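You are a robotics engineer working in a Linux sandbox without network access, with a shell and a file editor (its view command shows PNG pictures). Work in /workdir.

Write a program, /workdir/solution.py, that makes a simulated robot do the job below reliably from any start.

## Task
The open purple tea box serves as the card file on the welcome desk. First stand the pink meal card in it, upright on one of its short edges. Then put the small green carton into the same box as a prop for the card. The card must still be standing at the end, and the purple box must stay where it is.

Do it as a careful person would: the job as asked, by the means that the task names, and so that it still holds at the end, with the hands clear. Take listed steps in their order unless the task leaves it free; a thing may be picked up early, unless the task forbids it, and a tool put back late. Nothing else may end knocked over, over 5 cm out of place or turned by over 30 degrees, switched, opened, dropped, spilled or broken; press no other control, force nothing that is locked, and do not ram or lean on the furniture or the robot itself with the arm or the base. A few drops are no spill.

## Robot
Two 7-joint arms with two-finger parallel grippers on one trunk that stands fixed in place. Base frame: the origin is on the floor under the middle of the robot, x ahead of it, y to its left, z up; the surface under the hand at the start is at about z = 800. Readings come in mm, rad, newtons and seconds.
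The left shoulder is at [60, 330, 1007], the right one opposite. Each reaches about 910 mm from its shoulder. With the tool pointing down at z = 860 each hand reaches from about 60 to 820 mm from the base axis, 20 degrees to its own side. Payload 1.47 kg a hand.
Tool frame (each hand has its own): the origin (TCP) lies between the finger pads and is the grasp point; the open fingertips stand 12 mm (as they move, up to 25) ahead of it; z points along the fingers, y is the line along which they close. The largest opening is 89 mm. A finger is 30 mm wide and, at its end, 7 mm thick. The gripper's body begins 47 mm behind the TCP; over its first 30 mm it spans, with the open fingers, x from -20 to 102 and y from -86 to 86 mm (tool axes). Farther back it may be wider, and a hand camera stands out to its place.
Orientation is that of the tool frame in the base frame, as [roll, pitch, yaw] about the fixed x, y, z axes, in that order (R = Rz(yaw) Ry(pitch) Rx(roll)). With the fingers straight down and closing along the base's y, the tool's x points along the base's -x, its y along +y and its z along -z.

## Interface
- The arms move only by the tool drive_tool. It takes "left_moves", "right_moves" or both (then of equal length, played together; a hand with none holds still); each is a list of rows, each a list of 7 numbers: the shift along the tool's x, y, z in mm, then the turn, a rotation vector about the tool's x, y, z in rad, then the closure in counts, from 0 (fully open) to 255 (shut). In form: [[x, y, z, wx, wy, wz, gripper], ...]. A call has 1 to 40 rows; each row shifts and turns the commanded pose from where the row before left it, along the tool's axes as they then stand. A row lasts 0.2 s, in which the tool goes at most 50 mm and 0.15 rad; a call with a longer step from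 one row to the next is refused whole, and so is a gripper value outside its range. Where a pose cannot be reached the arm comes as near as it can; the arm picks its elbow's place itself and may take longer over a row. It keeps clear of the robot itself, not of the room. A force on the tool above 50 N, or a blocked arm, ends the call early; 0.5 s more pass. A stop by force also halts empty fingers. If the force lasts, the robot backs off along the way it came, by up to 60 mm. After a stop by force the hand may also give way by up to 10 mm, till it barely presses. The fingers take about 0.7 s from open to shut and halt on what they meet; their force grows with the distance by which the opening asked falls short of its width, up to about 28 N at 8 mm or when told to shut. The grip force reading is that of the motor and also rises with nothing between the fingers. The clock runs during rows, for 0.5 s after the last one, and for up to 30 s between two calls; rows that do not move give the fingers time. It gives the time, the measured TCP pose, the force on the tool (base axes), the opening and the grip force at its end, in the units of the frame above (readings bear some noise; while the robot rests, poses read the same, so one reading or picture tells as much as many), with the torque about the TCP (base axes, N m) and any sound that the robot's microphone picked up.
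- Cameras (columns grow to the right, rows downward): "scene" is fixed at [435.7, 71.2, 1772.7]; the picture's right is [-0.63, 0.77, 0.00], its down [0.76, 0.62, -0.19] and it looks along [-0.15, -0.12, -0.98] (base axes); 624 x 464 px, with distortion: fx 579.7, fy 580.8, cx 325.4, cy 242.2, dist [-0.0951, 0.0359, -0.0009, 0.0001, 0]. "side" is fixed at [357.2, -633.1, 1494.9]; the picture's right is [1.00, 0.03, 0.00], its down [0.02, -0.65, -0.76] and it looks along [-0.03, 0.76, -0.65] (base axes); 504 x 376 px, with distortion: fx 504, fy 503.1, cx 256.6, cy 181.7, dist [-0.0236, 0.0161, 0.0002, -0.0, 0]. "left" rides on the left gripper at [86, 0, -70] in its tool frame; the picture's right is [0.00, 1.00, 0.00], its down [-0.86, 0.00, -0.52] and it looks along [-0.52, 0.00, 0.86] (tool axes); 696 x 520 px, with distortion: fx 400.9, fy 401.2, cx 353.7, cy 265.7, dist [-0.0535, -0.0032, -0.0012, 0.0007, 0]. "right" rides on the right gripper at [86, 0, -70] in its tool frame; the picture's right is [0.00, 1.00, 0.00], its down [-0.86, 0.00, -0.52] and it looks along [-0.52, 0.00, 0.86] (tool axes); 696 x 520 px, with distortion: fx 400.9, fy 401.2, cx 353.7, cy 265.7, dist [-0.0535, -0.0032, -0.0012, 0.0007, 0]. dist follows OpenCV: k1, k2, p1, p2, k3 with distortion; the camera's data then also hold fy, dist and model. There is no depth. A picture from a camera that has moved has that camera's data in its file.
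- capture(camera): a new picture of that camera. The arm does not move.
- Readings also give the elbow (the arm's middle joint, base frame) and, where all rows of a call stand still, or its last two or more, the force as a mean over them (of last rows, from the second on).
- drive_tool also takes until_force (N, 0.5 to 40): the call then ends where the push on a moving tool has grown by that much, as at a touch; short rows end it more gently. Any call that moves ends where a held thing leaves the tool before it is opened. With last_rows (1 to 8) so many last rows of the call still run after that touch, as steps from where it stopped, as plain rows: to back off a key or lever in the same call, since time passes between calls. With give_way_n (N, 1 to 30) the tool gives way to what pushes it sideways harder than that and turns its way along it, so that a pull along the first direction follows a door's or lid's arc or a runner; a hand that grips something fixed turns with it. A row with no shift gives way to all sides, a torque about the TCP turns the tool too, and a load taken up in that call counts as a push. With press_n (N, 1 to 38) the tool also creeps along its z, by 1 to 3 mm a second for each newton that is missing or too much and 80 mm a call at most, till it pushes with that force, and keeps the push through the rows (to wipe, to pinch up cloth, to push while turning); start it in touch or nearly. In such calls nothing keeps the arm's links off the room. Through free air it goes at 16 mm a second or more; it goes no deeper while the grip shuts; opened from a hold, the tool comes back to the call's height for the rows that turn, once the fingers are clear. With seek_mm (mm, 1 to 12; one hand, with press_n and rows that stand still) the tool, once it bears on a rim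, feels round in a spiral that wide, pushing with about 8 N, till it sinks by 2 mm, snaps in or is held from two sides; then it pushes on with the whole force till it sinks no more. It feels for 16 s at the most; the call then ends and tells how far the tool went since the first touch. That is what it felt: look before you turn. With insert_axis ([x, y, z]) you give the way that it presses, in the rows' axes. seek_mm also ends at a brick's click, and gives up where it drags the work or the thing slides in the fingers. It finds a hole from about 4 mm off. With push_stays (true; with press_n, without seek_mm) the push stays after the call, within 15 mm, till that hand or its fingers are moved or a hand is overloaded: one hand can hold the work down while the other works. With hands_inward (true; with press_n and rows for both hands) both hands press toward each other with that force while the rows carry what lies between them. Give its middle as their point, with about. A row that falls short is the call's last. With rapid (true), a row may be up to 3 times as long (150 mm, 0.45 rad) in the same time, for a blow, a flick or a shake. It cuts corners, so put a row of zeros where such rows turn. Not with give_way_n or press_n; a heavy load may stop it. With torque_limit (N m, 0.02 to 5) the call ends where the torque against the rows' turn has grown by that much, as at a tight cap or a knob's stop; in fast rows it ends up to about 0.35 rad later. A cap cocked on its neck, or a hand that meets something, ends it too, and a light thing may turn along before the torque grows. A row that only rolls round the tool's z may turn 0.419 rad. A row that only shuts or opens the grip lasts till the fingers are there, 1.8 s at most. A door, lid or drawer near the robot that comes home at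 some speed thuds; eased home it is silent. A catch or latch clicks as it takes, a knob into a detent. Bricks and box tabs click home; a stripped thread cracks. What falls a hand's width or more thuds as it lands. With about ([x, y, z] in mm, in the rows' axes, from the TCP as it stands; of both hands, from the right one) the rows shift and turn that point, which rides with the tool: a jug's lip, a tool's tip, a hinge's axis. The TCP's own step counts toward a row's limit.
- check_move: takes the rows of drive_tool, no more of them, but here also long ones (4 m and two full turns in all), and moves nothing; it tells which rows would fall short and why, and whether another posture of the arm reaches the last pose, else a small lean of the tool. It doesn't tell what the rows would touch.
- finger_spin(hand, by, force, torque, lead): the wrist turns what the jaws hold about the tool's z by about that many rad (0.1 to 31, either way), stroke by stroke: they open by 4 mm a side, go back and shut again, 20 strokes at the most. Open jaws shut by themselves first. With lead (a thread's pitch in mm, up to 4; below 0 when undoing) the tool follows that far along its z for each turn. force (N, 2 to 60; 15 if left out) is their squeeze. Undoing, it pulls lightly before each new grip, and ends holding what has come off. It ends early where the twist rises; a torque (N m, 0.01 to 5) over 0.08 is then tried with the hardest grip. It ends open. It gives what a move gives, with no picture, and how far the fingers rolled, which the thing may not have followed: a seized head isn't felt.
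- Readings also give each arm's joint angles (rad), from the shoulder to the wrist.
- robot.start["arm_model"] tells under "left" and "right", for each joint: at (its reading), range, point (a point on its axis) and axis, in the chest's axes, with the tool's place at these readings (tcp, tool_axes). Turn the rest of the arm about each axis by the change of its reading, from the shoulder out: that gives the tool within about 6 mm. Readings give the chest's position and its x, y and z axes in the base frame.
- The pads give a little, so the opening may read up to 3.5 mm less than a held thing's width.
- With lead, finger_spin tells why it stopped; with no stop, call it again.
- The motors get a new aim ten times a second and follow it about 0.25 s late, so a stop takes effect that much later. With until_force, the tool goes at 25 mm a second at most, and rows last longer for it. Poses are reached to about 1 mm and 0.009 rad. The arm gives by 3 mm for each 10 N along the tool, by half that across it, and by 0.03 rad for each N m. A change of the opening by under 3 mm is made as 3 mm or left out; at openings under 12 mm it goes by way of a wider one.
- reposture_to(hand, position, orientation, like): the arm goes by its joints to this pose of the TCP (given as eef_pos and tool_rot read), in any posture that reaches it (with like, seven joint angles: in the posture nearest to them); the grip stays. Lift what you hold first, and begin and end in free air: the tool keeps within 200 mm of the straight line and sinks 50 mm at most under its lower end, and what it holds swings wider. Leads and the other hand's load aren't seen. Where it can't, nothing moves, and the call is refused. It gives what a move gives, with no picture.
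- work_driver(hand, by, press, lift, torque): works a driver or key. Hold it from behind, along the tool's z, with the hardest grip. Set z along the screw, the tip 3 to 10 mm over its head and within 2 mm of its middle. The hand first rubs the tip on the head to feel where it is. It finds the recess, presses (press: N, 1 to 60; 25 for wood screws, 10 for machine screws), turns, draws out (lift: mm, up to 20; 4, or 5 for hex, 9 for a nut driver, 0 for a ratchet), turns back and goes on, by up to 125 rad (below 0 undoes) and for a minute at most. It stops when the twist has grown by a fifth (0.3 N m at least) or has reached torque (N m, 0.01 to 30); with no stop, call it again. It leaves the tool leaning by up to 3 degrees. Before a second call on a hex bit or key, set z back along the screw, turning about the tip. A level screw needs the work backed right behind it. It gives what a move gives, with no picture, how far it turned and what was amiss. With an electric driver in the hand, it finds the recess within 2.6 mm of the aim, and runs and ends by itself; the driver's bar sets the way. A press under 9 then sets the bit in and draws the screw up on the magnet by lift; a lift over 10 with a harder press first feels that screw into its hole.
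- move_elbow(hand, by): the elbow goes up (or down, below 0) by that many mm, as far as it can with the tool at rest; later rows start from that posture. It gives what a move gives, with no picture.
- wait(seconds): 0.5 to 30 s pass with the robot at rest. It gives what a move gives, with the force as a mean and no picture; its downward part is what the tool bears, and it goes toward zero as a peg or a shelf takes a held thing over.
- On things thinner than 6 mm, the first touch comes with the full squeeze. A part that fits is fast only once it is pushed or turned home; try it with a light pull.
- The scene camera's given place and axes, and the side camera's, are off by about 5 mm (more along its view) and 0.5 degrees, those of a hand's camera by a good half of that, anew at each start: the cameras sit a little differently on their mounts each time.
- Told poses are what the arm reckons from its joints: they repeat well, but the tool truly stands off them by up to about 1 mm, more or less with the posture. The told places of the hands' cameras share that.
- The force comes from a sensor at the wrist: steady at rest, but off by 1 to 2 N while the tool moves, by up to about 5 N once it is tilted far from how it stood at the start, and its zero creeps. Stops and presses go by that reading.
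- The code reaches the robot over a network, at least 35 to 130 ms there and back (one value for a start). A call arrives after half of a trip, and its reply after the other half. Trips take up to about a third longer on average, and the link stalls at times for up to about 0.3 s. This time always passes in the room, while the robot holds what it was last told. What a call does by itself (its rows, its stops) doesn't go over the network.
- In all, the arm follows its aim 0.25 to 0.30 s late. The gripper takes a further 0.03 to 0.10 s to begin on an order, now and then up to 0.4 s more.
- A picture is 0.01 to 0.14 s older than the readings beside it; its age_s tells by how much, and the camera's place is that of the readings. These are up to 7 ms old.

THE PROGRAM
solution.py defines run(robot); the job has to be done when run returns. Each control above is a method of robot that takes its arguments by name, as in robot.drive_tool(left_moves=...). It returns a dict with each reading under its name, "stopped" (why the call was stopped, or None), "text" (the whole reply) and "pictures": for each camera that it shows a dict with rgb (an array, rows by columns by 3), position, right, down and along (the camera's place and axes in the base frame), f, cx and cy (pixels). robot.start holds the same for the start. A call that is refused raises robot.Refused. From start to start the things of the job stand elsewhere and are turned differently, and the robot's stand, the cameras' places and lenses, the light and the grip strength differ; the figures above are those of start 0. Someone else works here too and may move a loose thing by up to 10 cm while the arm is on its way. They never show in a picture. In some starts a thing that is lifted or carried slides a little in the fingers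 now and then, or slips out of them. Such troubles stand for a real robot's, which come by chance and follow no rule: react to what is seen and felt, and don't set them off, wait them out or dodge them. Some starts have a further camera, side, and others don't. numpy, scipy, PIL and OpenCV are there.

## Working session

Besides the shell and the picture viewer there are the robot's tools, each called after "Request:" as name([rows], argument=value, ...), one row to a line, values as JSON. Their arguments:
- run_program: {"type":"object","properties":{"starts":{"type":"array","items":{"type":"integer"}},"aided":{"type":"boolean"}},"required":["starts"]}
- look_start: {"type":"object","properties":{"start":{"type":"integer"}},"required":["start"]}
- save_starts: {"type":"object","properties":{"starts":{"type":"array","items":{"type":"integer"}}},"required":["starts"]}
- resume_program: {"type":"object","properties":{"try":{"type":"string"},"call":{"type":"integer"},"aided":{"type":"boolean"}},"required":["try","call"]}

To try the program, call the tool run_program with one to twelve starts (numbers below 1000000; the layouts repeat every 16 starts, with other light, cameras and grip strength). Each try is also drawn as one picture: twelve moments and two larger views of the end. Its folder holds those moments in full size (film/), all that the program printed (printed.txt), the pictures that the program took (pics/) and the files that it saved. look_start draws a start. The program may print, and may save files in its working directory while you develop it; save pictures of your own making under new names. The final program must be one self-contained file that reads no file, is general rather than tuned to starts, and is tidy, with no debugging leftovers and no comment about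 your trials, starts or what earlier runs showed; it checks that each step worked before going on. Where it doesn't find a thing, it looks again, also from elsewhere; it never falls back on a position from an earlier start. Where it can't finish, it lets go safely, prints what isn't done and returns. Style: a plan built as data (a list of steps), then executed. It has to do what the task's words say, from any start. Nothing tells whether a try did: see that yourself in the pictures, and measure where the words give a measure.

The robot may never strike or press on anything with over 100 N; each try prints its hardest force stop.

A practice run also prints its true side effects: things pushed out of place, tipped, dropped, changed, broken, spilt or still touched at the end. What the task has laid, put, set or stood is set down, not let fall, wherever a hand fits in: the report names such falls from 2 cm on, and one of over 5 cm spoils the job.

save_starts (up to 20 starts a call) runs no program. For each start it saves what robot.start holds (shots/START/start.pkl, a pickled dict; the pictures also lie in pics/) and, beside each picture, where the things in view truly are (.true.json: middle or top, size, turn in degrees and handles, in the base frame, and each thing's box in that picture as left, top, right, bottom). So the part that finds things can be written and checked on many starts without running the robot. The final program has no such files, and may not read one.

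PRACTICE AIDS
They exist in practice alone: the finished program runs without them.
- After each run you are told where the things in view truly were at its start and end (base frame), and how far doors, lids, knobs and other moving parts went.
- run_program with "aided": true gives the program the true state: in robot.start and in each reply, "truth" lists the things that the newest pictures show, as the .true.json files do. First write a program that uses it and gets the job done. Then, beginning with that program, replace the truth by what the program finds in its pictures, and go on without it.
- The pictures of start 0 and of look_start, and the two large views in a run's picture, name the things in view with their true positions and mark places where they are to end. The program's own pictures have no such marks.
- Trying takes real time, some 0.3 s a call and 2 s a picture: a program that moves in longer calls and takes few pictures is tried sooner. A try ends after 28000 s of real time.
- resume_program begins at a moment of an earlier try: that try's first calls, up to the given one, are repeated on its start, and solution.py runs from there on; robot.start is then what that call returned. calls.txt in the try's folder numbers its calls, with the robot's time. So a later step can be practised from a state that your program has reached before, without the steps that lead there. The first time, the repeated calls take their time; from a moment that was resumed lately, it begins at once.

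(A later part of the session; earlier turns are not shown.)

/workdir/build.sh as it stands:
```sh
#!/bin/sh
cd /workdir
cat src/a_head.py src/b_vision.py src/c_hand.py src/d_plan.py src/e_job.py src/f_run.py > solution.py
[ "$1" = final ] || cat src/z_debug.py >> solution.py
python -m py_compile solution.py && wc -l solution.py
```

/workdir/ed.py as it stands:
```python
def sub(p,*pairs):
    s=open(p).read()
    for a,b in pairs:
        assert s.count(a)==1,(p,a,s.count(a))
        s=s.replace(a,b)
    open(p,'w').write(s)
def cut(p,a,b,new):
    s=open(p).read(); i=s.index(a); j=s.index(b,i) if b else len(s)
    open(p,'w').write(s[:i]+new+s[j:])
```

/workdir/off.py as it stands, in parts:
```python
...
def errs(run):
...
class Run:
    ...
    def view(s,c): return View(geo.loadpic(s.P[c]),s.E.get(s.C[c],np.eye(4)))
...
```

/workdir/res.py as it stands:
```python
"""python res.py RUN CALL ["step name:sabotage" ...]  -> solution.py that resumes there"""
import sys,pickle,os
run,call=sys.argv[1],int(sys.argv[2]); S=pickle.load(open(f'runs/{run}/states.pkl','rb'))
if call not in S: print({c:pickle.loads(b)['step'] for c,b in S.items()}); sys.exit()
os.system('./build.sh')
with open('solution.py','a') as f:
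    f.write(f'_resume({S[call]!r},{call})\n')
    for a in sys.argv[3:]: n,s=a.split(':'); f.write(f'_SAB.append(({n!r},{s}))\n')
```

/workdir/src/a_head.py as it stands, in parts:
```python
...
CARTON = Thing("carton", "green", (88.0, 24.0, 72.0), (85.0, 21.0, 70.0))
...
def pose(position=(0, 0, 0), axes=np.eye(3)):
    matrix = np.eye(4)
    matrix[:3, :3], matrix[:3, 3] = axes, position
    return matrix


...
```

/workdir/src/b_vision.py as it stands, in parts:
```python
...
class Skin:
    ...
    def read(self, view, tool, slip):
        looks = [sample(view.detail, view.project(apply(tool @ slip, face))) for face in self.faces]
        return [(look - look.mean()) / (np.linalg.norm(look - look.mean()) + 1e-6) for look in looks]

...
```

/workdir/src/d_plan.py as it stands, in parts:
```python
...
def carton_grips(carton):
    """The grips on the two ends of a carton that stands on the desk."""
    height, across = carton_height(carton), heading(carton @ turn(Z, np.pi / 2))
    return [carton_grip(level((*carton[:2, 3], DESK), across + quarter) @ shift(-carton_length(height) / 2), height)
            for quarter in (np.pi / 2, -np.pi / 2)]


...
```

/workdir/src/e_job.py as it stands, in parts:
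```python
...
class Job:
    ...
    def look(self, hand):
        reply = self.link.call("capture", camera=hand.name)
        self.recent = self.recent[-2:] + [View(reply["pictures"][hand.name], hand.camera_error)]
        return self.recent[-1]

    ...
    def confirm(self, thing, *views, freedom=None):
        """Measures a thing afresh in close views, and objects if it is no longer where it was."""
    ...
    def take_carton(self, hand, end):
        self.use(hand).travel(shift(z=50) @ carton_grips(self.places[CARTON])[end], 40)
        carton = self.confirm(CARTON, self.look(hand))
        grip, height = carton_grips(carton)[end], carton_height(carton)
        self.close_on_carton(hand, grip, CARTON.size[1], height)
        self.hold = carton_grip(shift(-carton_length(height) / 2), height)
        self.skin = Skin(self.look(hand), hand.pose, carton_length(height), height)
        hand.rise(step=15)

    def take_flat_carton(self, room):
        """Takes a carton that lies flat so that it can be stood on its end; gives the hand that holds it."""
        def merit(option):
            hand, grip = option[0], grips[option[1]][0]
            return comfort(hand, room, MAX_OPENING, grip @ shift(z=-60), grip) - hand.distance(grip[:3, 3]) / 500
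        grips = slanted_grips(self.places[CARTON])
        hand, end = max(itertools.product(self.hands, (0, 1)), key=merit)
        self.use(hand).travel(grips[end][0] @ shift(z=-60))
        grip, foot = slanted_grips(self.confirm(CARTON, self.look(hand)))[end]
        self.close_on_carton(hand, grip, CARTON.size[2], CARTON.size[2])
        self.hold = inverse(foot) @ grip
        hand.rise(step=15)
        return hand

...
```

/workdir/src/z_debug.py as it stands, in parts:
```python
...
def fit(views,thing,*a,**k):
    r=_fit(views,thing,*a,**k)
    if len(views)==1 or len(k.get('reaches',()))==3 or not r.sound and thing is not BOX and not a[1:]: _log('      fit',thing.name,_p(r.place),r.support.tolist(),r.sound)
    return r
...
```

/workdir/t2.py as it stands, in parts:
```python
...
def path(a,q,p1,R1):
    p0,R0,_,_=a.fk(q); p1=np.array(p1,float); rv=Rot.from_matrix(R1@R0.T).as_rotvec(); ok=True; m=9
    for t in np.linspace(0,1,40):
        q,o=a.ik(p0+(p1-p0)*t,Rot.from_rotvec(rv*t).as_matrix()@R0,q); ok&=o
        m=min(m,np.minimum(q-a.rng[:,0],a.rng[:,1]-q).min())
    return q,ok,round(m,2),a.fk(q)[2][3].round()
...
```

Request:
resume_program(try="027_start6", call=123, aided=true)

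```text
start 6: the program ran to its end; ended at 399 s after 258 calls; force stops 0; side effects: none; picture: runs/032_start6/film.png
truly, at the start (base frame, mm): meal card middle [392.0, 227.0, 801.0], turned 174.0 degrees; tea box top [526.0, 120.0, 803.0], turned -98.0 degrees; stock cube box middle [446.0, -45.0, 836.0], turned -83.0 degrees; tea box middle [526.0, 120.0, 839.0], turned -98.0 degrees; rubber stamp middle [580.0, 241.0, 839.0], turned -90.0 degrees; coin middle [420.0, 450.0, 805.0], turned 90.0 degrees
truly, at the end (base frame, mm): meal card middle [504.0, 141.0, 866.0], turned -7.0 degrees; tea box top [527.0, 120.0, 803.0], turned -97.0 degrees; stock cube box middle [523.0, 105.0, 839.0], turned 83.0 degrees; tea box middle [527.0, 120.0, 839.0], turned -97.0 degrees; ticket tray middle [400.0, -319.0, 810.0], turned -90.0 degrees; coin middle [420.0, 450.0, 805.0], turned 90.0 degrees; coin middle [420.0, 500.0, 805.0], turned 90.0 degrees; coin dish middle [420.0, 500.0, 804.0], turned -90.0 degrees; coin middle [420.0, 550.0, 805.0], turned 90.0 degrees; rubber stamp middle [580.0, 241.0, 839.0], turned -90.0 degrees; meal ticket printer print button middle [678.0, -305.0, 888.0], slid to -0.0 (shut 0.0, open 4.0)
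truly, parts that move: meal ticket printer print button slides from 0 (shut) to 4 (open) mm: -0 at the start, -0 to -0 on the way, -0 at the end; sanitiser pump slides from 0 (shut) to 13 (open) mm: -0 at the start, -0 to -0 on the way, -0 at the end; top welcome desk drawer slides from 0 (shut) to 468 (open) mm: 0 at the start, 0 to 0 on the way, 0 at the end; guest counter reset button slides from 0 (shut) to 4 (open) mm: -0 at the start, -0 to -0 on the way, -0 at the end; guest counter count button slides from 0 (shut) to 4 (open) mm: -0 at the start, -0 to -0 on the way, -0 at the end; meal ticket printer lid turns from 0 (shut) to 100 (open) degrees: -0 at the start, -0 to -0 on the way, -0 at the end
stand the card in the box: sabotage
The card stands in the box, and the carton props it.
```

```bash
cd /workdir && grep -v "capture" runs/032_start6/debug.txt | sed -n 18,75p | cut -c1-200
```

```text
    149 l 3  t 136.8 [470.3, 129.3, 931.0] w 2.3 F [0.2, 0.2, -0.2] el 1292 
    150 l 5 {'until_force': 2} t 138.4 [470.3, 129.1, 921.3] w 2.3 F [-0.3, 0.2, 0.2] el 1291 stopped in row 5 (left hand): TOUCH
    151 l 2  t 140.0 [470.3, 129.2, 921.2] w 79.9 F [-0.3, 0.3, -0.2] el 1291 
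    153 l 8  t 142.2 [483.7, 127.5, 1000.0] w 79.9 F [0.2, 0.5, -0.3] el 1292 
    155 l 1  t 143.0 [483.7, 127.4, 1005.2] w 79.9 F [-0.1, 0.4, 0.0] el 1292 
STEP bring the card within grasp call 155 real 349
    157 l 17  t 147.1 [574.1, 77.8, 1039.7] w 88.7 F [-0.1, 0.0, -0.6] el 1265 
    160 l 15  t 150.8 [468.4, 91.7, 1040.0] w 88.7 F [0.4, 0.0, 0.0] el 1301 
      fit box [526.  120.7 839. ] [  0.    0.  -97.7] [[204.0, 78.0, 0.0], [177.0, 78.0, 0.0]] True
  confirm box [526.  120.7 839. ] [  0.    0.  -97.7] TRUE [526.0, 120.0, 839.0] -98.0 tilt 0 (0.0s)
      fit card [507.4 117.  860.5] [ -0.5 -65.  172.4] [[6.0, 0.0, 0.0]] False
      fit card [508.2 115.5 859.5] [  0.3 -62.7 172.4] [[3.0, 0.0, 0.0]] False
      fit card [507.4 116.8 860.5] [ -0.4 -65.2 172.3] [[6.0, 0.0, 0.0]] False
  inspect_box None inside False TRUE [449.0, 131.0, 841.0] -8.0 tilt 141 carton TRUE [446.0, -45.0, 836.0] -83.0 tilt 0 (21.1s)
  best_seat left [21.5  3.1  1.   3.1] (0.7s)
  best_seat right [21.5  3.1  1.   3.1] (0.7s)
  search card [490.1  86.9 801. ] (5.3s)
    165 l 1  t 153.6 [477.3, 79.2, 1024.6] w 88.7 F [-0.2, 0.2, -0.7] el 1298 
    168 l 2  t 154.8 [448.3, 131.7, 1024.9] w 88.7 F [0.5, 0.1, 0.0] el 1304 
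    171 l 13  t 158.1 [469.6, 109.6, 1024.9] w 88.7 F [0.0, 0.2, -0.2] el 1302 
  locate card [449.3 131.5 840.3] [  0.1  39.8 172.1] TRUE [449.0, 131.0, 841.0] -8.0 tilt 141 (23.3s)
    176 l 17  t 165.8 [419.7, 152.2, 1004.2] w 24.8 F [0.3, 0.3, 0.1] el 1303 
    178 l 3  t 167.0 [419.1, 151.5, 912.0] w 24.8 F [0.3, -0.3, 0.1] el 1304 
      fit card [449.5 132.4 840.3] [  5.5  39.8 172.5] [[228.0, 54.0, 0.0]] True
  confirm card [449.5 132.4 840.3] [  5.5  39.8 172.5] TRUE [449.0, 131.0, 841.0] -8.0 tilt 141 (0.0s)
    181 l 3  t 168.4 [420.2, 151.7, 867.2] w 24.8 F [-0.1, 0.1, 0.0] el 1303 
    182 l 6 {'until_force': 3} t 169.9 [420.6, 152.3, 856.0] w 24.8 F [0.2, -0.2, 0.1] el 1302 stopped in row 5 (left hand): TOUCH
    183 l 17 {'press_n': 8} t 173.9 [362.3, 158.7, 825.4] w 25.2 F [4.5, 0.6, 7.3] el 1304 
    184 l 3  t 175.1 [358.2, 160.1, 850.1] w 24.8 F [0.2, 0.0, -0.2] el 1303 
  slide_card left 25.0 [419.6 151.8 853.9] [180.   0. 180.] way [-59.4   8.4   0. ] swing 0 cost 5.7 (31.8s)
    186 l 7  t 177.1 [358.0, 160.1, 1005.6] w 24.8 F [0.3, 0.2, -0.2] el 1291 
    188 l 1  t 178.4 [376.3, 138.3, 1024.2] w 88.7 F [0.0, -0.1, -0.3] el 1298 
    191 l 3  t 179.7 [460.6, 121.2, 1024.4] w 88.7 F [0.1, 0.3, 0.2] el 1303 
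    194 l 13  t 183.0 [462.6, 107.9, 1023.9] w 88.7 F [0.0, 0.3, -0.3] el 1302 
      fit card [463. 138. 801.] [0.  0.  0.5] [[120.0, 15.0, 0.0], [6.0, 15.0, 0.0]] False
  locate card [449.5 131.1 838.9] [ -0.  -38.5  -8.1] TRUE [449.0, 131.0, 840.0] -8.0 tilt 142 (24.1s)
    199 l 13  t 189.4 [420.0, 151.5, 1004.7] w 24.5 F [0.0, 0.0, -0.2] el 1303 
    201 l 3  t 190.6 [419.1, 151.1, 910.7] w 24.5 F [0.0, 0.0, 0.1] el 1304 
      fit card [449.5 131.5 838.9] [ -2.6 -38.5  -7.8] [[228.0, 96.0, 0.0]] True
  confirm card [449.5 131.5 838.9] [ -2.6 -38.5  -7.8] TRUE [449.0, 131.0, 840.0] -8.0 tilt 142 (0.0s)
    204 l 3  t 192.0 [419.1, 151.3, 866.0] w 24.5 F [0.1, -0.2, 0.2] el 1303 
    205 l 6 {'until_force': 3} t 193.6 [419.6, 150.8, 854.4] w 24.5 F [-0.1, -0.1, -0.1] el 1302 stopped in row 5 (left hand): TOUCH
    206 l 17 {'press_n': 8} t 197.6 [361.0, 158.7, 827.2] w 24.8 F [3.5, -0.8, 7.9] el 1304 
    207 l 3  t 198.7 [357.2, 159.7, 852.0] w 24.5 F [-0.2, 0.1, -0.1] el 1303 
  slide_card left 25.0 [419.2 151.5 852.6] [180.   0. 180.] way [-59.4   8.5   0. ] swing 0 cost 8.2 (33.6s)
    209 l 7  t 200.8 [358.3, 160.6, 1005.4] w 24.5 F [0.0, 0.1, 0.0] el 1292 
    211 l 1  t 202.1 [377.2, 139.5, 1024.9] w 88.4 F [0.1, 0.2, 0.0] el 1299 
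    214 l 13  t 205.4 [409.3, 120.6, 1024.5] w 88.4 F [0.0, 0.2, 0.0] el 1302 
  locate card [415.2 134.7 801. ] [ 0.   0.  -7.5] TRUE [415.0, 134.0, 801.0] -8.0 tilt 180 (16.6s)
    219 l 13  t 211.8 [428.5, 134.5, 1004.3] w 25.6 F [0.0, 0.0, 0.2] el 1304 
    221 l 3  t 213.1 [427.7, 134.7, 911.6] w 25.6 F [0.0, -0.2, 0.3] el 1304 
      fit card [415.1 135.  801. ] [ 0.   0.  -7.5] [[240.0, 135.0, 0.0]] True
  confirm card [415.1 135.  801. ] [ 0.   0.  -7.5] TRUE [415.0, 134.0, 801.0] -8.0 tilt 180 (0.0s)
    224 l 4  t 214.6 [427.9, 134.7, 840.7] w 25.6 F [0.2, 0.0, 0.2] el 1298 
    225 l 6 {'until_force': 3} t 216.3 [428.8, 134.2, 827.7] w 25.6 F [-0.2, 0.1, 1.9] el 1296 stopped in row 6 (left hand): TOUCH
    226 l 14 {'press_n': 8} t 219.7 [390.6, 115.1, 827.2] w 25.6 F [2.7, 2.3, 8.2] el 1301 
    227 l 3  t 220.8 [387.2, 115.6, 852.7] w 25.6 F [0.3, -0.1, -0.2] el 1303 
  slide_card left 25.0 [428.2 134.7 827.3] [180.   0. 180.] way [-38.8 -19.5   0. ] swing 0 cost 1.3 (36.1s)
```

```bash
cd /workdir && python res.py 032_start6 1 | tail -1 | cut -c1-500; python res.py 032_start6 143 "stand the card in the box:_lean(20,20)"
```

```text
{125: 'pick up the card', 145: 'stand the card in the box', 155: 'bring the card within grasp', 297: 'pick up the card', 317: 'stand the card in the box', 327: 'check the card', 335: 'pick up the carton', 357: 'put the carton in the box', 369: 'check the result', 379: 'take the hands away'}
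{125: 'pick up the card', 145: 'stand the card in the box', 155: 'bring the card within grasp', 297: 'pick up the card', 317: 'stand the card in the box', 327: 'check the card', 335: 'pick up the carton', 357: 'put the carton in the box', 369: 'check the result', 379: 'take the hands away'}
```

```bash
cd /workdir && sed -n '143,147p' runs/032_start6/calls.txt | cut -c1-150; python res.py 032_start6 145 "stand the card in the box:_lean(20,20)"
```

```text
143 125.1 s drive_tool
144 125.1 s check_move
145 128.7 s drive_tool
146 128.8 s check_move
147 135.6 s drive_tool
1620 solution.py
```

Request:
resume_program(try="032_start6", call=145, aided=true)

```text
start 6: the program ran to its end; ended at 257 s after 110 calls; force stops 0; side effects: none; picture: runs/033_start6/film.png
truly, at the start (base frame, mm): meal card middle [392.0, 227.0, 801.0], turned 174.0 degrees; tea box top [526.0, 120.0, 803.0], turned -98.0 degrees; stock cube box middle [446.0, -45.0, 836.0], turned -83.0 degrees; tea box middle [526.0, 120.0, 839.0], turned -98.0 degrees; rubber stamp middle [580.0, 241.0, 839.0], turned -90.0 degrees; coin middle [420.0, 450.0, 805.0], turned 90.0 degrees
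truly, at the end (base frame, mm): meal card middle [503.0, 141.0, 866.0], turned 172.0 degrees; tea box top [526.0, 120.0, 803.0], turned -98.0 degrees; stock cube box middle [520.0, 105.0, 839.0], turned 83.0 degrees; tea box middle [526.0, 120.0, 839.0], turned -98.0 degrees; ticket tray middle [400.0, -319.0, 810.0], turned -90.0 degrees; coin middle [420.0, 450.0, 805.0], turned 90.0 degrees; coin middle [420.0, 500.0, 805.0], turned 90.0 degrees; coin dish middle [420.0, 500.0, 804.0], turned -90.0 degrees; coin middle [420.0, 550.0, 805.0], turned 90.0 degrees; rubber stamp middle [580.0, 241.0, 839.0], turned -90.0 degrees; meal ticket printer print button middle [678.0, -305.0, 888.0], slid to -0.0 (shut 0.0, open 4.0)
truly, parts that move: meal ticket printer print button slides from 0 (shut) to 4 (open) mm: -0 at the start, -0 to -0 on the way, -0 at the end; top welcome desk drawer slides from 0 (shut) to 468 (open) mm: 0 at the start, 0 to 0 on the way, 0 at the end; sanitiser pump slides from 0 (shut) to 13 (open) mm: -0 at the start, -0 to -0 on the way, -0 at the end; guest counter reset button slides from 0 (shut) to 4 (open) mm: -0 at the start, -0 to -0 on the way, -0 at the end; guest counter count button slides from 0 (shut) to 4 (open) mm: -0 at the start, -0 to -0 on the way, -0 at the end; meal ticket printer lid turns from 0 (shut) to 100 (open) degrees: -0 at the start, -0 to -0 on the way, -0 at the end
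stand the card in the box: sabotage
The card stands in the box, and the carton props it.
```

```bash
cd /workdir && grep -v "capture" runs/033_start6/debug.txt | sed -n 8,50p | cut -c1-200; python res.py 033_start6 1 | tail -1
```

```text
    157 l 1  t 138.6 [506.0, 104.0, 1004.9] w 79.9 F [-0.1, -0.1, -0.1] el 1281 
STEP bring the card within grasp call 157 real 88
    159 l 8  t 140.8 [574.6, 77.4, 1040.0] w 88.7 F [0.3, 0.3, 0.0] el 1266 
    162 l 15  t 144.6 [468.6, 92.0, 1040.3] w 88.7 F [0.3, 0.1, -0.1] el 1301 
      fit box [525.9 120.5 839. ] [  0.    0.  -97.5] [[213.0, 78.0, 0.0], [138.0, 78.0, 0.0]] True
  confirm box [525.9 120.5 839. ] [  0.    0.  -97.5] TRUE [526.0, 120.0, 839.0] -98.0 tilt 0 (0.0s)
      fit card [497.1 106.5 866. ] [-178.   -88.8   -9.8] [[48.0, 0.0, 0.0], [45.0, 69.0, 0.0]] False
      fit card [497.7 106.4 866.3] [-163.7  -89.4  -23.9] [[39.0, 0.0, 0.0], [51.0, 69.0, 0.0]] False
      fit card [498.5 106.4 866.2] [ -49.   -89.8 -138.7] [[36.0, 0.0, 0.0], [48.0, 69.0, 0.0]] False
  inspect_box None inside False TRUE [488.0, 107.0, 861.0] -8.0 tilt 75 carton TRUE [446.0, -45.0, 836.0] -83.0 tilt 0 (14.6s)
  best_seat left [21.5  3.1  1.   0. ] (0.7s)
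  best_seat right [21.5  3.1  1.   0. ] (0.7s)
  search card [558.6  30.4 801. ] (4.9s)
    167 l 3  t 147.8 [545.9, 22.7, 1025.1] w 88.7 F [-0.2, 0.4, -0.2] el 1264 
    170 l 4  t 149.5 [485.5, 145.2, 1024.8] w 88.7 F [0.3, 0.1, 0.1] el 1302 
    173 l 2  t 150.6 [501.0, 101.8, 1025.4] w 88.7 F [0.2, 0.2, 0.1] el 1296 
    176 l 13  t 153.9 [516.4, 113.2, 1024.9] w 88.7 F [0.1, 0.0, -0.3] el 1294 
      fit card [514.  132.8 801. ] [ 0.   0.  79.3] [[75.0, 21.0, 0.0], [0.0, 0.0, 0.0]] False
  locate card [482.3 107.4 860.1] [-177.3   71.   174.6] TRUE [488.0, 107.0, 861.0] -8.0 tilt 75 (27.2s)
STEP pick up the card call 177 real 131
    179 l 6  t 159.5 [509.8, 105.2, 1005.3] w 36.0 F [0.0, 0.0, 0.4] el 1281 
    181 l 2  t 160.5 [510.3, 104.8, 961.6] w 36.0 F [0.3, 0.3, 0.2] el 1278 
    182 l 9 {'until_force': 2} t 162.8 [504.0, 105.1, 927.1] w 36.0 F [0.2, 0.4, 0.1] el 1277 
    183 l 2 {'until_force': 2} t 163.8 [499.0, 106.1, 927.0] w 36.0 F [0.2, 0.3, 0.2] el 1279 
    184 l 5 {'until_force': 2} t 165.4 [483.4, 108.1, 922.4] w 36.0 F [0.2, 0.3, -0.1] el 1284 
    185 l 2  t 166.6 [483.4, 108.1, 922.4] w 20.0 F [0.2, 0.3, -0.2] el 1284 
    186 l 2  t 167.8 [483.4, 108.1, 922.4] w 7.9 F [0.3, 0.3, -0.2] el 1284 
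    187 l 2  t 168.9 [483.4, 108.1, 922.4] w 2.3 F [0.2, 0.3, -0.2] el 1284 
    189 l 10  t 171.6 [500.5, 107.2, 1020.8] w 2.3 F [0.1, 0.1, -0.3] el 1285 
STEP stand the card in the box call 189 real 178
  best_seat left [18.5  3.1  1.   0. ] (0.8s)
    191 l 1  t 173.2 [500.6, 107.1, 1026.2] w 2.3 F [0.3, 0.3, -0.4] el 1285 
    193 l 3  t 174.4 [514.0, 130.8, 1025.2] w 2.3 F [0.0, -0.1, -0.2] el 1301 
      fit box [525.6 120.7 839. ] [  0.    0.  -97.4] [[216.0, 72.0, 0.0]] True
  confirm box [525.6 120.7 839. ] [  0.    0.  -97.4] TRUE [526.0, 120.0, 839.0] -98.0 tilt 0 (0.0s)
  card_slip [0.5 0.  0. ] [ 0.  -1.7  0. ] TRUE [520.0, 131.0, 966.0] -177.0 tilt 96 (0.0s)
    196 l 1  t 175.4 [514.4, 131.3, 1025.3] w 2.3 F [0.1, 0.2, -0.3] el 1301 
    197 l 30 {'until_force': 2} t 181.9 [497.0, 143.0, 938.7] w 2.3 F [0.1, 0.0, -0.1] el 1301 
    198 l 13 {'until_force': 2} t 184.9 [497.5, 142.9, 925.9] w 2.3 F [0.0, -0.1, 0.2] el 1300 stopped in row 12 (left hand): TOUCH
    199 l 2  t 186.2 [497.5, 142.9, 925.9] w 20.0 F [0.1, 0.0, -0.2] el 1300 
    201 l 5  t 187.9 [492.2, 145.3, 975.7] w 20.0 F [0.2, 0.2, -0.2] el 1303 
STEP check the card call 201 real 231
    203 l 2  t 188.9 [492.2, 145.4, 1004.9] w 20.0 F [0.4, 0.0, -0.2] el 1304 
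{147: 'stand the card in the box', 157: 'bring the card within grasp', 177: 'pick up the card', 189: 'stand the card in the box', 201: 'check the card', 209: 'pick up the carton', 231: 'put the carton in the box', 243: 'check the result', 253: 'take the hands away'}
```

```bash
cd /workdir && python res.py 027_start7 218 "put the carton in the box:_drop(CARTON)"
```

```text
1620 solution.py
```

Request:
resume_program(try="027_start7", call=218, aided=true)

```text
start 7: the program ran to its end; ended at 541 s after 213 calls; force stops 0; side effects: none; picture: runs/034_start7/film.png
truly, at the start (base frame, mm): meal card middle [293.0, 99.0, 801.0], turned -86.0 degrees; tea box top [525.0, 68.0, 803.0], turned 127.0 degrees; stock cube box middle [437.0, -53.0, 836.0], turned -21.0 degrees; tea box middle [525.0, 68.0, 839.0], turned 127.0 degrees; rubber stamp middle [530.0, 211.0, 839.0], turned -90.0 degrees; coin middle [370.0, 300.0, 805.0], turned 90.0 degrees; coin middle [370.0, 350.0, 805.0], turned 90.0 degrees; coin dish middle [370.0, 350.0, 804.0], turned -90.0 degrees; coin middle [370.0, 400.0, 805.0], turned 90.0 degrees; ticket tray middle [350.0, -349.0, 810.0], turned -90.0 degrees; sanitiser pump middle [714.0, -10.0, 964.0], slid to -0.0 (shut 0.0, open 13.0); guest counter reset button middle [690.0, -186.0, 863.0], slid to -0.0 (shut 0.0, open 4.0); guest counter count button middle [690.0, -228.0, 863.0], slid to -0.0 (shut 0.0, open 4.0)
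truly, at the end (base frame, mm): meal card middle [516.0, 38.0, 866.0], turned -143.0 degrees; tea box top [525.0, 68.0, 803.0], turned 127.0 degrees; stock cube box middle [333.0, 149.0, 844.0], turned -117.0 degrees; tea box middle [525.0, 68.0, 839.0], turned 127.0 degrees; ticket tray middle [350.0, -349.0, 810.0], turned -90.0 degrees; coin middle [370.0, 350.0, 805.0], turned 90.0 degrees; coin middle [370.0, 400.0, 805.0], turned 90.0 degrees; coin dish middle [370.0, 350.0, 804.0], turned -90.0 degrees; coin middle [370.0, 300.0, 805.0], turned 90.0 degrees; rubber stamp middle [530.0, 211.0, 839.0], turned -90.0 degrees; meal ticket printer print button middle [628.0, -455.0, 888.0], slid to -0.0 (shut 0.0, open 4.0)
truly, parts that move: sanitiser pump slides from 0 (shut) to 13 (open) mm: -0 at the start, -0 to -0 on the way, -0 at the end; guest counter reset button slides from 0 (shut) to 4 (open) mm: -0 at the start, -0 to -0 on the way, -0 at the end; guest counter count button slides from 0 (shut) to 4 (open) mm: -0 at the start, -0 to -0 on the way, -0 at the end; meal ticket printer print button slides from 0 (shut) to 4 (open) mm: -0 at the start, -0 to -0 on the way, -0 at the end; top welcome desk drawer slides from 0 (shut) to 468 (open) mm: 0 at the start, 0 to 0 on the way, 0 at the end
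put the carton in the box: the carton has slipped out of the right hand
pick up the carton: the carton is not where it was
pick up the carton: the carton is not where it was
pick up the carton: the carton is not where it was
pick up the carton: the carton is not where it was
pick up the carton: the carton is not where it was
pick up the carton: the carton is not where it was
pick up the carton: the carton is not where it was
pick up the carton: the carton is not where it was
Not done: pick up the carton; put the carton in the box; check the result; take the hands away
```

```bash
cd /workdir && grep -v "    [0-9]* [lr] " runs/034_start7/debug.txt | grep -v "capture {'camera': 's" | sed -n 1,90p | cut -c1-200
```

```text
STEP put the carton in the box call 220 real 529
SABOTAGE
TROUBLE the carton has slipped out of the right hand
STEP check the card call 224 real 539
    227 capture {'camera': 'right'}
    230 capture {'camera': 'right'}
      fit box [524.6  67.9 839. ] [  0.    0.  126.6] [[153.0, 60.0, 0.0], [153.0, 75.0, 0.0]] True
  confirm box [524.6  67.9 839. ] [  0.    0.  126.6] TRUE [525.0, 68.0, 839.0] 127.0 tilt 0 (0.0s)
      fit card [516.1  37.8 865.9] [ 179.8  -82.4 -142.8] [[75.0, 69.0, 0.0], [84.0, 69.0, 0.0]] True
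      fit card [516.2  37.8 865.9] [ 179.9  -82.4 -142.9] [[78.0, 69.0, 0.0], [84.0, 69.0, 0.0]] True
      fit card [516.1  37.8 866.1] [ 179.8  -82.5 -142.8] [[78.0, 69.0, 0.0], [84.0, 69.0, 0.0]] True
  inspect_box foot [-19.   16.3 -36. ] lean [-0.1  7.6] inside False TRUE [516.0, 38.0, 866.0] -143.0 tilt 96 carton TRUE [426.0, 13.0, 812.0] -16.0 tilt 90 (25.1s)
STEP pick up the carton call 230 real 564
  search carton [424.9  11.3 836. ] (2.6s)
    235 capture {'camera': 'right'}
    238 capture {'camera': 'right'}
  locate carton [426.4  13.4 812. ] [ 90.    0.  -15.3] TRUE [426.0, 13.0, 812.0] -16.0 tilt 90 (29.1s)
    245 capture {'camera': 'left'}
      fit carton [428.2  13.9 812. ] [ 90.   0. -16.] [[78.0, 0.0, 54.0]] True
  confirm carton [428.2  13.9 812. ] [ 90.   0. -16.] TRUE [426.0, 13.0, 812.0] -16.0 tilt 90 (0.0s)
  free_spot [343.2 139.4 874.7] [180.  45. -45.] (0.1s)
    268 capture {'camera': 'left'}
    271 capture {'camera': 'left'}
  locate carton [331.9 148.7 844. ] [-44.9  90.    0. ] TRUE [333.0, 149.0, 844.0] -117.0 tilt 90 (17.5s)
    279 capture {'camera': 'right'}
      fit carton [334.7 151.6 844. ] [-44.7  90.    0. ] [[129.0, 0.0, 0.0]] False
TROUBLE the carton is not where it was
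STEP check the card call 281 real 719
    284 capture {'camera': 'right'}
    287 capture {'camera': 'right'}
      fit box [524.6  67.7 839. ] [  0.    0.  126.6] [[153.0, 60.0, 0.0], [144.0, 78.0, 0.0]] True
  confirm box [524.6  67.7 839. ] [  0.    0.  126.6] TRUE [525.0, 68.0, 839.0] 127.0 tilt 0 (0.0s)
      fit card [515.9  37.8 865.8] [ 179.5  -82.6 -142.3] [[66.0, 69.0, 0.0], [81.0, 69.0, 0.0]] True
      fit card [515.9  37.8 865.9] [ 179.6  -82.6 -142.5] [[66.0, 69.0, 0.0], [81.0, 69.0, 0.0]] True
      fit card [515.8  37.6 866. ] [ 179.5  -82.7 -142.3] [[81.0, 69.0, 0.0], [81.0, 69.0, 0.0]] True
  inspect_box foot [-18.8  17.  -36. ] lean [-0.1  7.3] inside False TRUE [516.0, 38.0, 866.0] -143.0 tilt 96 carton TRUE [333.0, 149.0, 844.0] -117.0 tilt 90 (28.8s)
STEP pick up the carton call 287 real 747
  search carton [329.9 156.8 836. ] (2.8s)
    292 capture {'camera': 'right'}
    295 capture {'camera': 'right'}
  locate carton [332.8 148.7 844. ] [-45.8  90.    0. ] TRUE [333.0, 149.0, 844.0] -117.0 tilt 90 (30.2s)
    300 capture {'camera': 'right'}
      fit carton [329.4 146.8 844. ] [-45.9  90.    0. ] [[141.0, 0.0, 0.0]] False
TROUBLE the carton is not where it was
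STEP check the card call 302 real 797
    305 capture {'camera': 'right'}
    308 capture {'camera': 'right'}
      fit box [524.6  67.9 839. ] [  0.    0.  126.7] [[150.0, 63.0, 0.0], [150.0, 78.0, 0.0]] True
  confirm box [524.6  67.9 839. ] [  0.    0.  126.7] TRUE [525.0, 68.0, 839.0] 127.0 tilt 0 (0.0s)
      fit card [516.1  38.  865.9] [-180.   -82.5 -142.9] [[78.0, 69.0, 0.0], [84.0, 69.0, 0.0]] True
      fit card [516.1  38.  865.9] [-179.9  -82.5 -143. ] [[78.0, 69.0, 0.0], [84.0, 69.0, 0.0]] True
      fit card [516.   37.9 866.1] [-180.   -82.5 -142.9] [[84.0, 69.0, 0.0], [84.0, 69.0, 0.0]] True
  inspect_box foot [-18.9  16.6 -35.9] lean [-0.1  7.5] inside False TRUE [516.0, 38.0, 866.0] -143.0 tilt 96 carton TRUE [333.0, 149.0, 844.0] -117.0 tilt 90 (26.4s)
STEP pick up the carton call 308 real 823
  search carton [329.8 157.7 836. ] (2.9s)
    313 capture {'camera': 'right'}
    316 capture {'camera': 'right'}
  locate carton [332.3 148.7 844. ] [-45.9  90.    0. ] TRUE [333.0, 149.0, 844.0] -117.0 tilt 90 (30.2s)
    321 capture {'camera': 'right'}
      fit carton [329.3 146.6 844. ] [-45.7  90.    0. ] [[138.0, 3.0, 0.0]] False
TROUBLE the carton is not where it was
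STEP check the card call 323 real 873
    326 capture {'camera': 'right'}
    329 capture {'camera': 'right'}
      fit box [524.4  67.8 839. ] [  0.    0.  126.7] [[150.0, 63.0, 0.0], [153.0, 78.0, 0.0]] True
  confirm box [524.4  67.8 839. ] [  0.    0.  126.7] TRUE [525.0, 68.0, 839.0] 127.0 tilt 0 (0.0s)
      fit card [515.6  37.7 865.9] [-179.3  -82.8 -143.7] [[42.0, 69.0, 0.0], [81.0, 69.0, 0.0]] True
      fit card [515.7  37.7 865.9] [-179.2  -82.8 -143.8] [[42.0, 69.0, 0.0], [81.0, 69.0, 0.0]] True
      fit card [515.4  37.6 866.1] [-179.6  -82.9 -143.2] [[48.0, 69.0, 0.0], [81.0, 69.0, 0.0]] True
  inspect_box foot [-18.8  17.4 -35.9] lean [-0.   7.1] inside False TRUE [516.0, 38.0, 866.0] -143.0 tilt 96 carton TRUE [333.0, 149.0, 844.0] -117.0 tilt 90 (23.4s)
STEP pick up the carton call 329 real 896
  search carton [330.1 156.3 836. ] (3.1s)
    334 capture {'camera': 'right'}
    337 capture {'camera': 'right'}
  locate carton [332.8 148.6 844. ] [-46.  90.   0.] TRUE [333.0, 149.0, 844.0] -117.0 tilt 90 (28.5s)
    342 capture {'camera': 'right'}
      fit carton [329.2 146.7 844. ] [-46.  90.   0.] [[144.0, 3.0, 0.0]] False
TROUBLE the carton is not where it was
STEP check the card call 344 real 942
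    347 capture {'camera': 'right'}
    350 capture {'camera': 'right'}
      fit box [524.4  67.5 839. ] [  0.    0.  126.6] [[147.0, 60.0, 0.0], [150.0, 78.0, 0.0]] True
  confirm box [524.4  67.5 839. ] [  0.    0.  126.6] TRUE [525.0, 68.0, 839.0] 127.0 tilt 0 (0.0s)
      fit card [515.5  37.6 865.8] [-178.8  -82.9 -144.3] [[42.0, 69.0, 0.0], [84.0, 69.0, 0.0]] True
      fit card [515.5  37.5 865.8] [-178.7  -82.9 -144.4] [[42.0, 69.0, 0.0], [84.0, 69.0, 0.0]] True
      fit card [515.5  37.5 866. ] [-178.8  -82.9 -144.3] [[42.0, 69.0, 0.0], [84.0, 69.0, 0.0]] True
  inspect_box foot [-18.8  17.1 -36.2] lean [0.1 7.1] inside False TRUE [516.0, 38.0, 866.0] -143.0 tilt 96 carton TRUE [333.0, 149.0, 844.0] -117.0 tilt 90 (26.3s)
STEP pick up the carton call 350 real 968
  search carton [330.7 155.6 836. ] (2.4s)
    355 capture {'camera': 'right'}
```

```bash
cd /workdir && cat mv.py | head -30; cat off.py | head -80; python mv.py 034_start7 0.8 2 268 271 279 300
```

```text
"""python mv.py RUN scale cols call call ..."""
from off import *
import sys
P=pc.pics(sys.argv[1]); montage([geo.gam(geo.loadpic(P[int(c)])['rgb'],.75) for c in sys.argv[4:]],int(sys.argv[3]),float(sys.argv[2]))
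"""offline helpers on a run's pictures"""
import re,json,pc,geo,time,numpy as np,cv2
exec(''.join(open(f'src/{n}.py').read() for n in ('a_head','b_vision','c_hand','d_plan')))
np.set_printoptions(precision=1,suppress=True,linewidth=200)
def caps(run):
    return {int(m[1]):m[2] for m in re.finditer(r"^\s+(\d+) capture \{'camera': '(\w+)'\}",open(f'runs/{run}/debug.txt').read(),re.M)}
def errs(run):
    D=open(f'runs/{run}/debug.txt').read(); P=pc.pics(run); C=caps(run)
    steps=[(m[1],int(m[2])) for m in re.finditer(r'STEP (.*) call (\d+)',D)]; E={}
    for (n,a),(_,b) in zip(steps,steps[1:]):
        for h in('left','right'):
            if n==f'calibrate the {h} camera':
                vs=[View(geo.loadpic(P[c])) for c in C if a<c<=b and C[c]==h][-3:]
                pl=find_resting(vs[-1:],CARD)
                E[h]=fit(vs,CARD,pl,camera_freedom=(3,3,3,.006,.006,.006),reaches=(25,14,8,5,3)).camera_error
    return E
class Run:
    def __init__(s,run): s.P=pc.pics(run); s.C=caps(run); s.E=errs(run)
    def view(s,c): return View(geo.loadpic(s.P[c]),s.E.get(s.C[c],np.eye(4)))
    def true(s,c):
        import os
        f=s.P[c]+'.true.json'
        return json.load(open(f)) if os.path.exists(f) else None
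def montage(ims,n,f,path='pics/m.png'):
    ims=[cv2.resize(i,None,fx=f,fy=f,interpolation=cv2.INTER_AREA) for i in ims]
    h=max(i.shape[0] for i in ims); w=max(i.shape[1] for i in ims)
    ims=[np.pad(i,((0,h-i.shape[0]),(0,w-i.shape[1]),(0,0))) for i in ims]
    while len(ims)%n: ims.append(ims[0]*0)
    geo.save(path,np.vstack([np.hstack(ims[i:i+n]) for i in range(0,len(ims),n)]))
def pr(m): return 'None' if m is None else f"{m[:3,3].round(1)} {Rotation.from_matrix(m[:3,:3]).as_euler('xyz',degrees=True).round(1)}"
def draw(v,thing,place,reach=5,true=None,crop=None):
    im=geo.gam(np.uint8(v.rgb),.7).copy()
    pts,d,n,px=match_edges(v,thing,place,reach,0)
    if true is not None:
        for p in v.project(apply(true,rim()[0] if thing is BOX else outline(thing,apply(inverse(true),v.camera[:3,3]))[0])): cv2.circle(im,tuple(np.int32(p.round())),0,(0,255,255),-1)
    for p in px: cv2.circle(im,tuple(np.int32(p.round())),1,(255,255,0),-1)
    return im
```

View /workdir/pics/m.png

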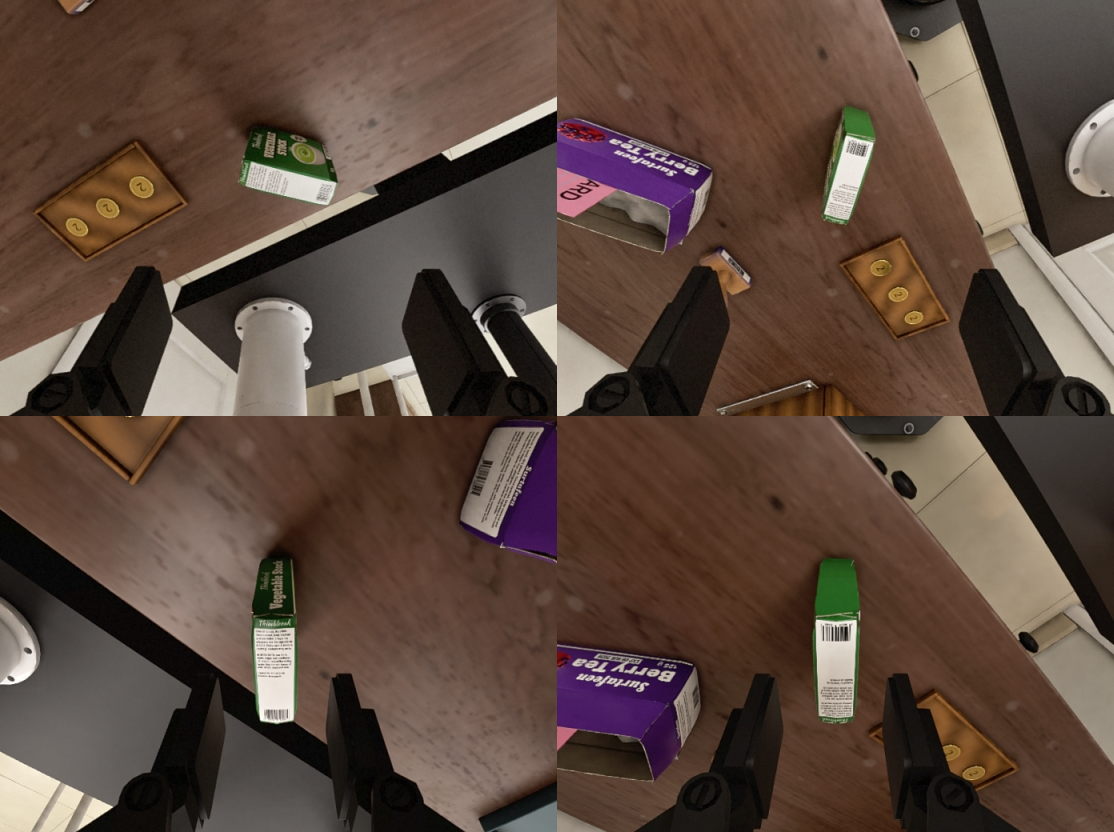

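```bash
cd /workdir && cat > t10.py <<'EOF'
from off import *
import glob,os
base={'032':'027_start6','033':'027_start6','034':'027_start7'}
for run in sorted(os.path.basename(p) for p in glob.glob('runs/021_*')+glob.glob('runs/027_*')+glob.glob('runs/034*')):
    R=Run(run)
    if run[:3] in base: R.E=errs(base[run[:3]])
    L=open(f'runs/{run}/debug.txt').read().split('\n'); seen=[]
    for i,l in enumerate(L):
        m=re.match(r"\s+(\d+) capture \{'camera': '(left|right)'",l)
        if m: seen.append(int(m[1]))
        m=re.match(r"  locate carton \[(.*?)\] \[(.*?)\] TRUE \[(.*?)\]",l)
        if m: loc=pose(np.fromstring(m[1],sep=' '),Rotation.from_euler('xyz',np.fromstring(m[2],sep=' '),degrees=True).as_matrix()); tr=np.fromstring(m[3],sep=','); two=seen[-2:]
        if l.startswith('      fit carton') and 'capture' in L[i-1] and seen[-1] not in two and not L[i+1].startswith('  locate') and seen[-3:-1]==two:
            vs=[R.view(c) for c in seen[-3:]]; out=[]
            ax=carton_grips(loc)[0][:3,:3]
            out.append(((loc[:3,3]-tr)@ax)[:2])
            for sel in (vs[-1:],vs):
                f=fit(sel,CARTON,loc,reaches=(12,7,4)); out+=[((f.place[:3,3]-tr)@ax)[:2],f.support.sum(1).astype(int),f.sound]
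            print(run,seen[-1],int(loc[2,3]),*out)
EOF
python t10.py
```

```text
021_start1 175 836 [-1.3 -0. ] [-1.7  0.1] [171] True [-1.4  0.1] [204 162 171] True
021_start2 173 836 [ 0.1 -0.7] [ 1.4 -0.2] [168] True [ 0.6 -0.3] [165 174 162] True
021_start2 215 836 [-0.6 -0.1] [1.6 0.2] [162] True [-0.2  0.1] [159 165 153] True
021_start4 172 836 [0.6 0.5] [2.5 0.7] [171] True [1.  0.5] [123 123 165] True
021_start4 207 836 [0.6 0.3] [1.1 1.4] [171] True [0.7 0.9] [108 126 141] True
021_start4 242 836 [-0.2 -0.2] [-1.9 -0.3] [168] True [-0.7 -0.3] [117  99 171] True
021_start5 209 836 [0.1 0.4] [-1.3 -0.3] [165] True [-0.1  0.1] [279 135 171] True
021_start5 239 836 [-0.1  0.5] [0.8 0.3] [168] True [0.1 0.4] [285 168 165] True
027_start6 172 836 [-0.5 -0.5] [ 2.3 -0.1] [171] True [-0.3 -0.2] [255 129 153] True
027_start7 209 836 [0.3 0.3] [-0.7 -1.1] [171] True [ 0.1 -0.5] [162 249 120] True
027_start8 171 836 [0.4 0.1] [1.3 0.9] [171] True [0.5 0.6] [168 285 165] True
027_start9 216 836 [ 0.  -0.1] [-1.7 -0.4] [171] True [-0.1 -0.3] [216 252 165] True
034_start7 245 812 [-0.2 -0.5] [-0.  -2.3] [132] True [-0.3 -1.1] [183 249 120] True
034_start7 279 844 [-1.  -0.6] [ 3.  -0.6] [123] False [-0.5 -0.8] [105 183 126] True
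034_start7 300 844 [-0.4  0.1] [-4. -1.] [144] False [-0.5 -0. ] [186 168 147] True
034_start7 321 844 [-0.7 -0.3] [-4.3 -1. ] [141] False [-0.8 -0.5] [183 171 162] True
034_start7 342 844 [-0.4  0.1] [-4.7 -1.3] [144] False [-0.8 -0.2] [174 135 159] True
034_start7 363 844 [-0.8 -0.5] [-4.5 -1.4] [144] False [-0.8 -0.6] [171 180 156] True
034_start7 384 844 [-0.5 -0.4] [ 3.  -0.6] [129] False [-0.4 -0.3] [177 165 135] True
034_start7 405 844 [0.4 0.1] [-2.8  0.5] [132] False [0.3 0.3] [171 156 147] True
034_start7 427 844 [-0.6 -0.4] [ 2.8 -0.8] [132] False [-0.4 -0.6] [174 165 141] True
```

```bash
cd /workdir && cat > /tmp/e.py <<'EOF'
import sys; sys.path.insert(0,'/workdir')
from ed import sub, cut
sub('src/e_job.py',
('''        carton = self.confirm(CARTON, self.look(hand))
''','''        carton = self.confirm(CARTON, *self.recent[-2:], self.look(hand))
'''),
('''self.confirm(CARTON, self.look(hand)))[end]''','''self.confirm(CARTON, *self.recent[-2:], self.look(hand)))[end]'''))
EOF
python /tmp/e.py && python res.py 034_start7 281
```

```text
1620 solution.py
```

Request:
resume_program(try="034_start7", call=281, aided=true)

```text
start 7: the program ran to its end; ended at 724 s after 479 calls; force stops 0; side effects: none; picture: runs/035_start7/film.png
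truly, at the start (base frame, mm): meal card middle [293.0, 99.0, 801.0], turned -86.0 degrees; tea box top [525.0, 68.0, 803.0], turned 127.0 degrees; stock cube box middle [437.0, -53.0, 836.0], turned -21.0 degrees; tea box middle [525.0, 68.0, 839.0], turned 127.0 degrees; rubber stamp middle [530.0, 211.0, 839.0], turned -90.0 degrees; coin middle [370.0, 300.0, 805.0], turned 90.0 degrees; coin middle [370.0, 350.0, 805.0], turned 90.0 degrees; coin dish middle [370.0, 350.0, 804.0], turned -90.0 degrees; coin middle [370.0, 400.0, 805.0], turned 90.0 degrees; ticket tray middle [350.0, -349.0, 810.0], turned -90.0 degrees; sanitiser pump middle [714.0, -10.0, 964.0], slid to -0.0 (shut 0.0, open 13.0); guest counter reset button middle [690.0, -186.0, 863.0], slid to -0.0 (shut 0.0, open 4.0); guest counter count button middle [690.0, -228.0, 863.0], slid to -0.0 (shut 0.0, open 4.0)
truly, at the end (base frame, mm): meal card middle [516.0, 38.0, 866.0], turned -143.0 degrees; stock cube box middle [512.0, 79.0, 847.0], turned 1.0 degrees; tea box middle [525.0, 68.0, 839.0], turned 127.0 degrees; ticket tray middle [350.0, -349.0, 810.0], turned -90.0 degrees; coin middle [370.0, 350.0, 805.0], turned 90.0 degrees; coin middle [370.0, 400.0, 805.0], turned 90.0 degrees; coin dish middle [370.0, 350.0, 804.0], turned -90.0 degrees; coin middle [370.0, 300.0, 805.0], turned 90.0 degrees; rubber stamp middle [530.0, 211.0, 839.0], turned -90.0 degrees; meal ticket printer print button middle [628.0, -455.0, 888.0], slid to -0.0 (shut 0.0, open 4.0)
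truly, parts that move: sanitiser pump slides from 0 (shut) to 13 (open) mm: -0 at the start, -0 to -0 on the way, -0 at the end; guest counter reset button slides from 0 (shut) to 4 (open) mm: -0 at the start, -0 to -0 on the way, -0 at the end; guest counter count button slides from 0 (shut) to 4 (open) mm: -0 at the start, -0 to -0 on the way, -0 at the end; top welcome desk drawer slides from 0 (shut) to 468 (open) mm: 0 at the start, 0 to 0 on the way, 0 at the end; meal ticket printer print button slides from 0 (shut) to 4 (open) mm: -0 at the start, -0 to -0 on the way, -0 at the end
check the result: the carton is not in the box
pick up the carton: the carton cannot be made out
pick up the carton: the carton cannot be made out
pick up the carton: the carton cannot be made out
pick up the carton: the carton cannot be made out
pick up the carton: the carton cannot be made out
pick up the carton: the carton cannot be made out
pick up the carton: the carton cannot be made out
pick up the carton: the carton cannot be made out
Not done: pick up the carton; put the carton in the box; check the result; take the hands away
```

```bash
cd /workdir && grep -n "STEP check the result" -A 14 runs/035_start7/debug.txt | cut -c1-200; C=$(grep "STEP check the result" -A 14 runs/035_start7/debug.txt | grep capture | awk '{print $1}' | head -2); python mv.py 035_start7 0.8 2 $C
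```

```text
54:STEP check the result call 327 real 321
55-    329 l 3  t 365.6 [499.1, 97.8, 1004.9] w 29.2 F [0.0, -0.1, -0.3] el 1202 
56-    331 l 32  t 372.8 [503.0, 6.7, 1040.2] w 88.8 F [0.5, 0.0, 0.1] el 1267 
57-    332 capture {'camera': 'left'}
58-    334 l 10  t 375.7 [458.6, 66.5, 1039.7] w 88.8 F [0.0, -0.5, 0.0] el 1300 
59-    335 capture {'camera': 'left'}
60-      fit box [524.7  67.1 839. ] [  0.    0.  126.2] [[141.0, 78.0, 0.0], [153.0, 60.0, 0.0]] True
61-  confirm box [524.7  67.1 839. ] [  0.    0.  126.2] TRUE [525.0, 68.0, 839.0] 127.0 tilt 0 (0.0s)
62-      fit card [516.9  37.  865.7] [-179.8  -81.9 -143.5] [[78.0, 69.0, 0.0], [81.0, 69.0, 0.0]] True
63-      fit card [516.8  37.  865.7] [-179.9  -81.9 -143.4] [[78.0, 69.0, 0.0], [81.0, 69.0, 0.0]] True
64-      fit card [516.8  37.  865.9] [-180.   -81.9 -143.3] [[78.0, 69.0, 0.0], [81.0, 66.0, 0.0]] True
65-  inspect_box foot [-19.5  15.1 -36.1] lean [-0.   8.1] inside False TRUE [516.0, 38.0, 866.0] -143.0 tilt 96 carton TRUE [512.0, 79.0, 847.0] 1.0 tilt 90 (24.7s)
66-TROUBLE the carton is not in the box
67-STEP check the card call 335 real 346
68-    337 l 10  t 378.8 [504.3, 6.0, 1040.2] w 88.8 F [0.3, -0.2, -0.1] el 1267 
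```

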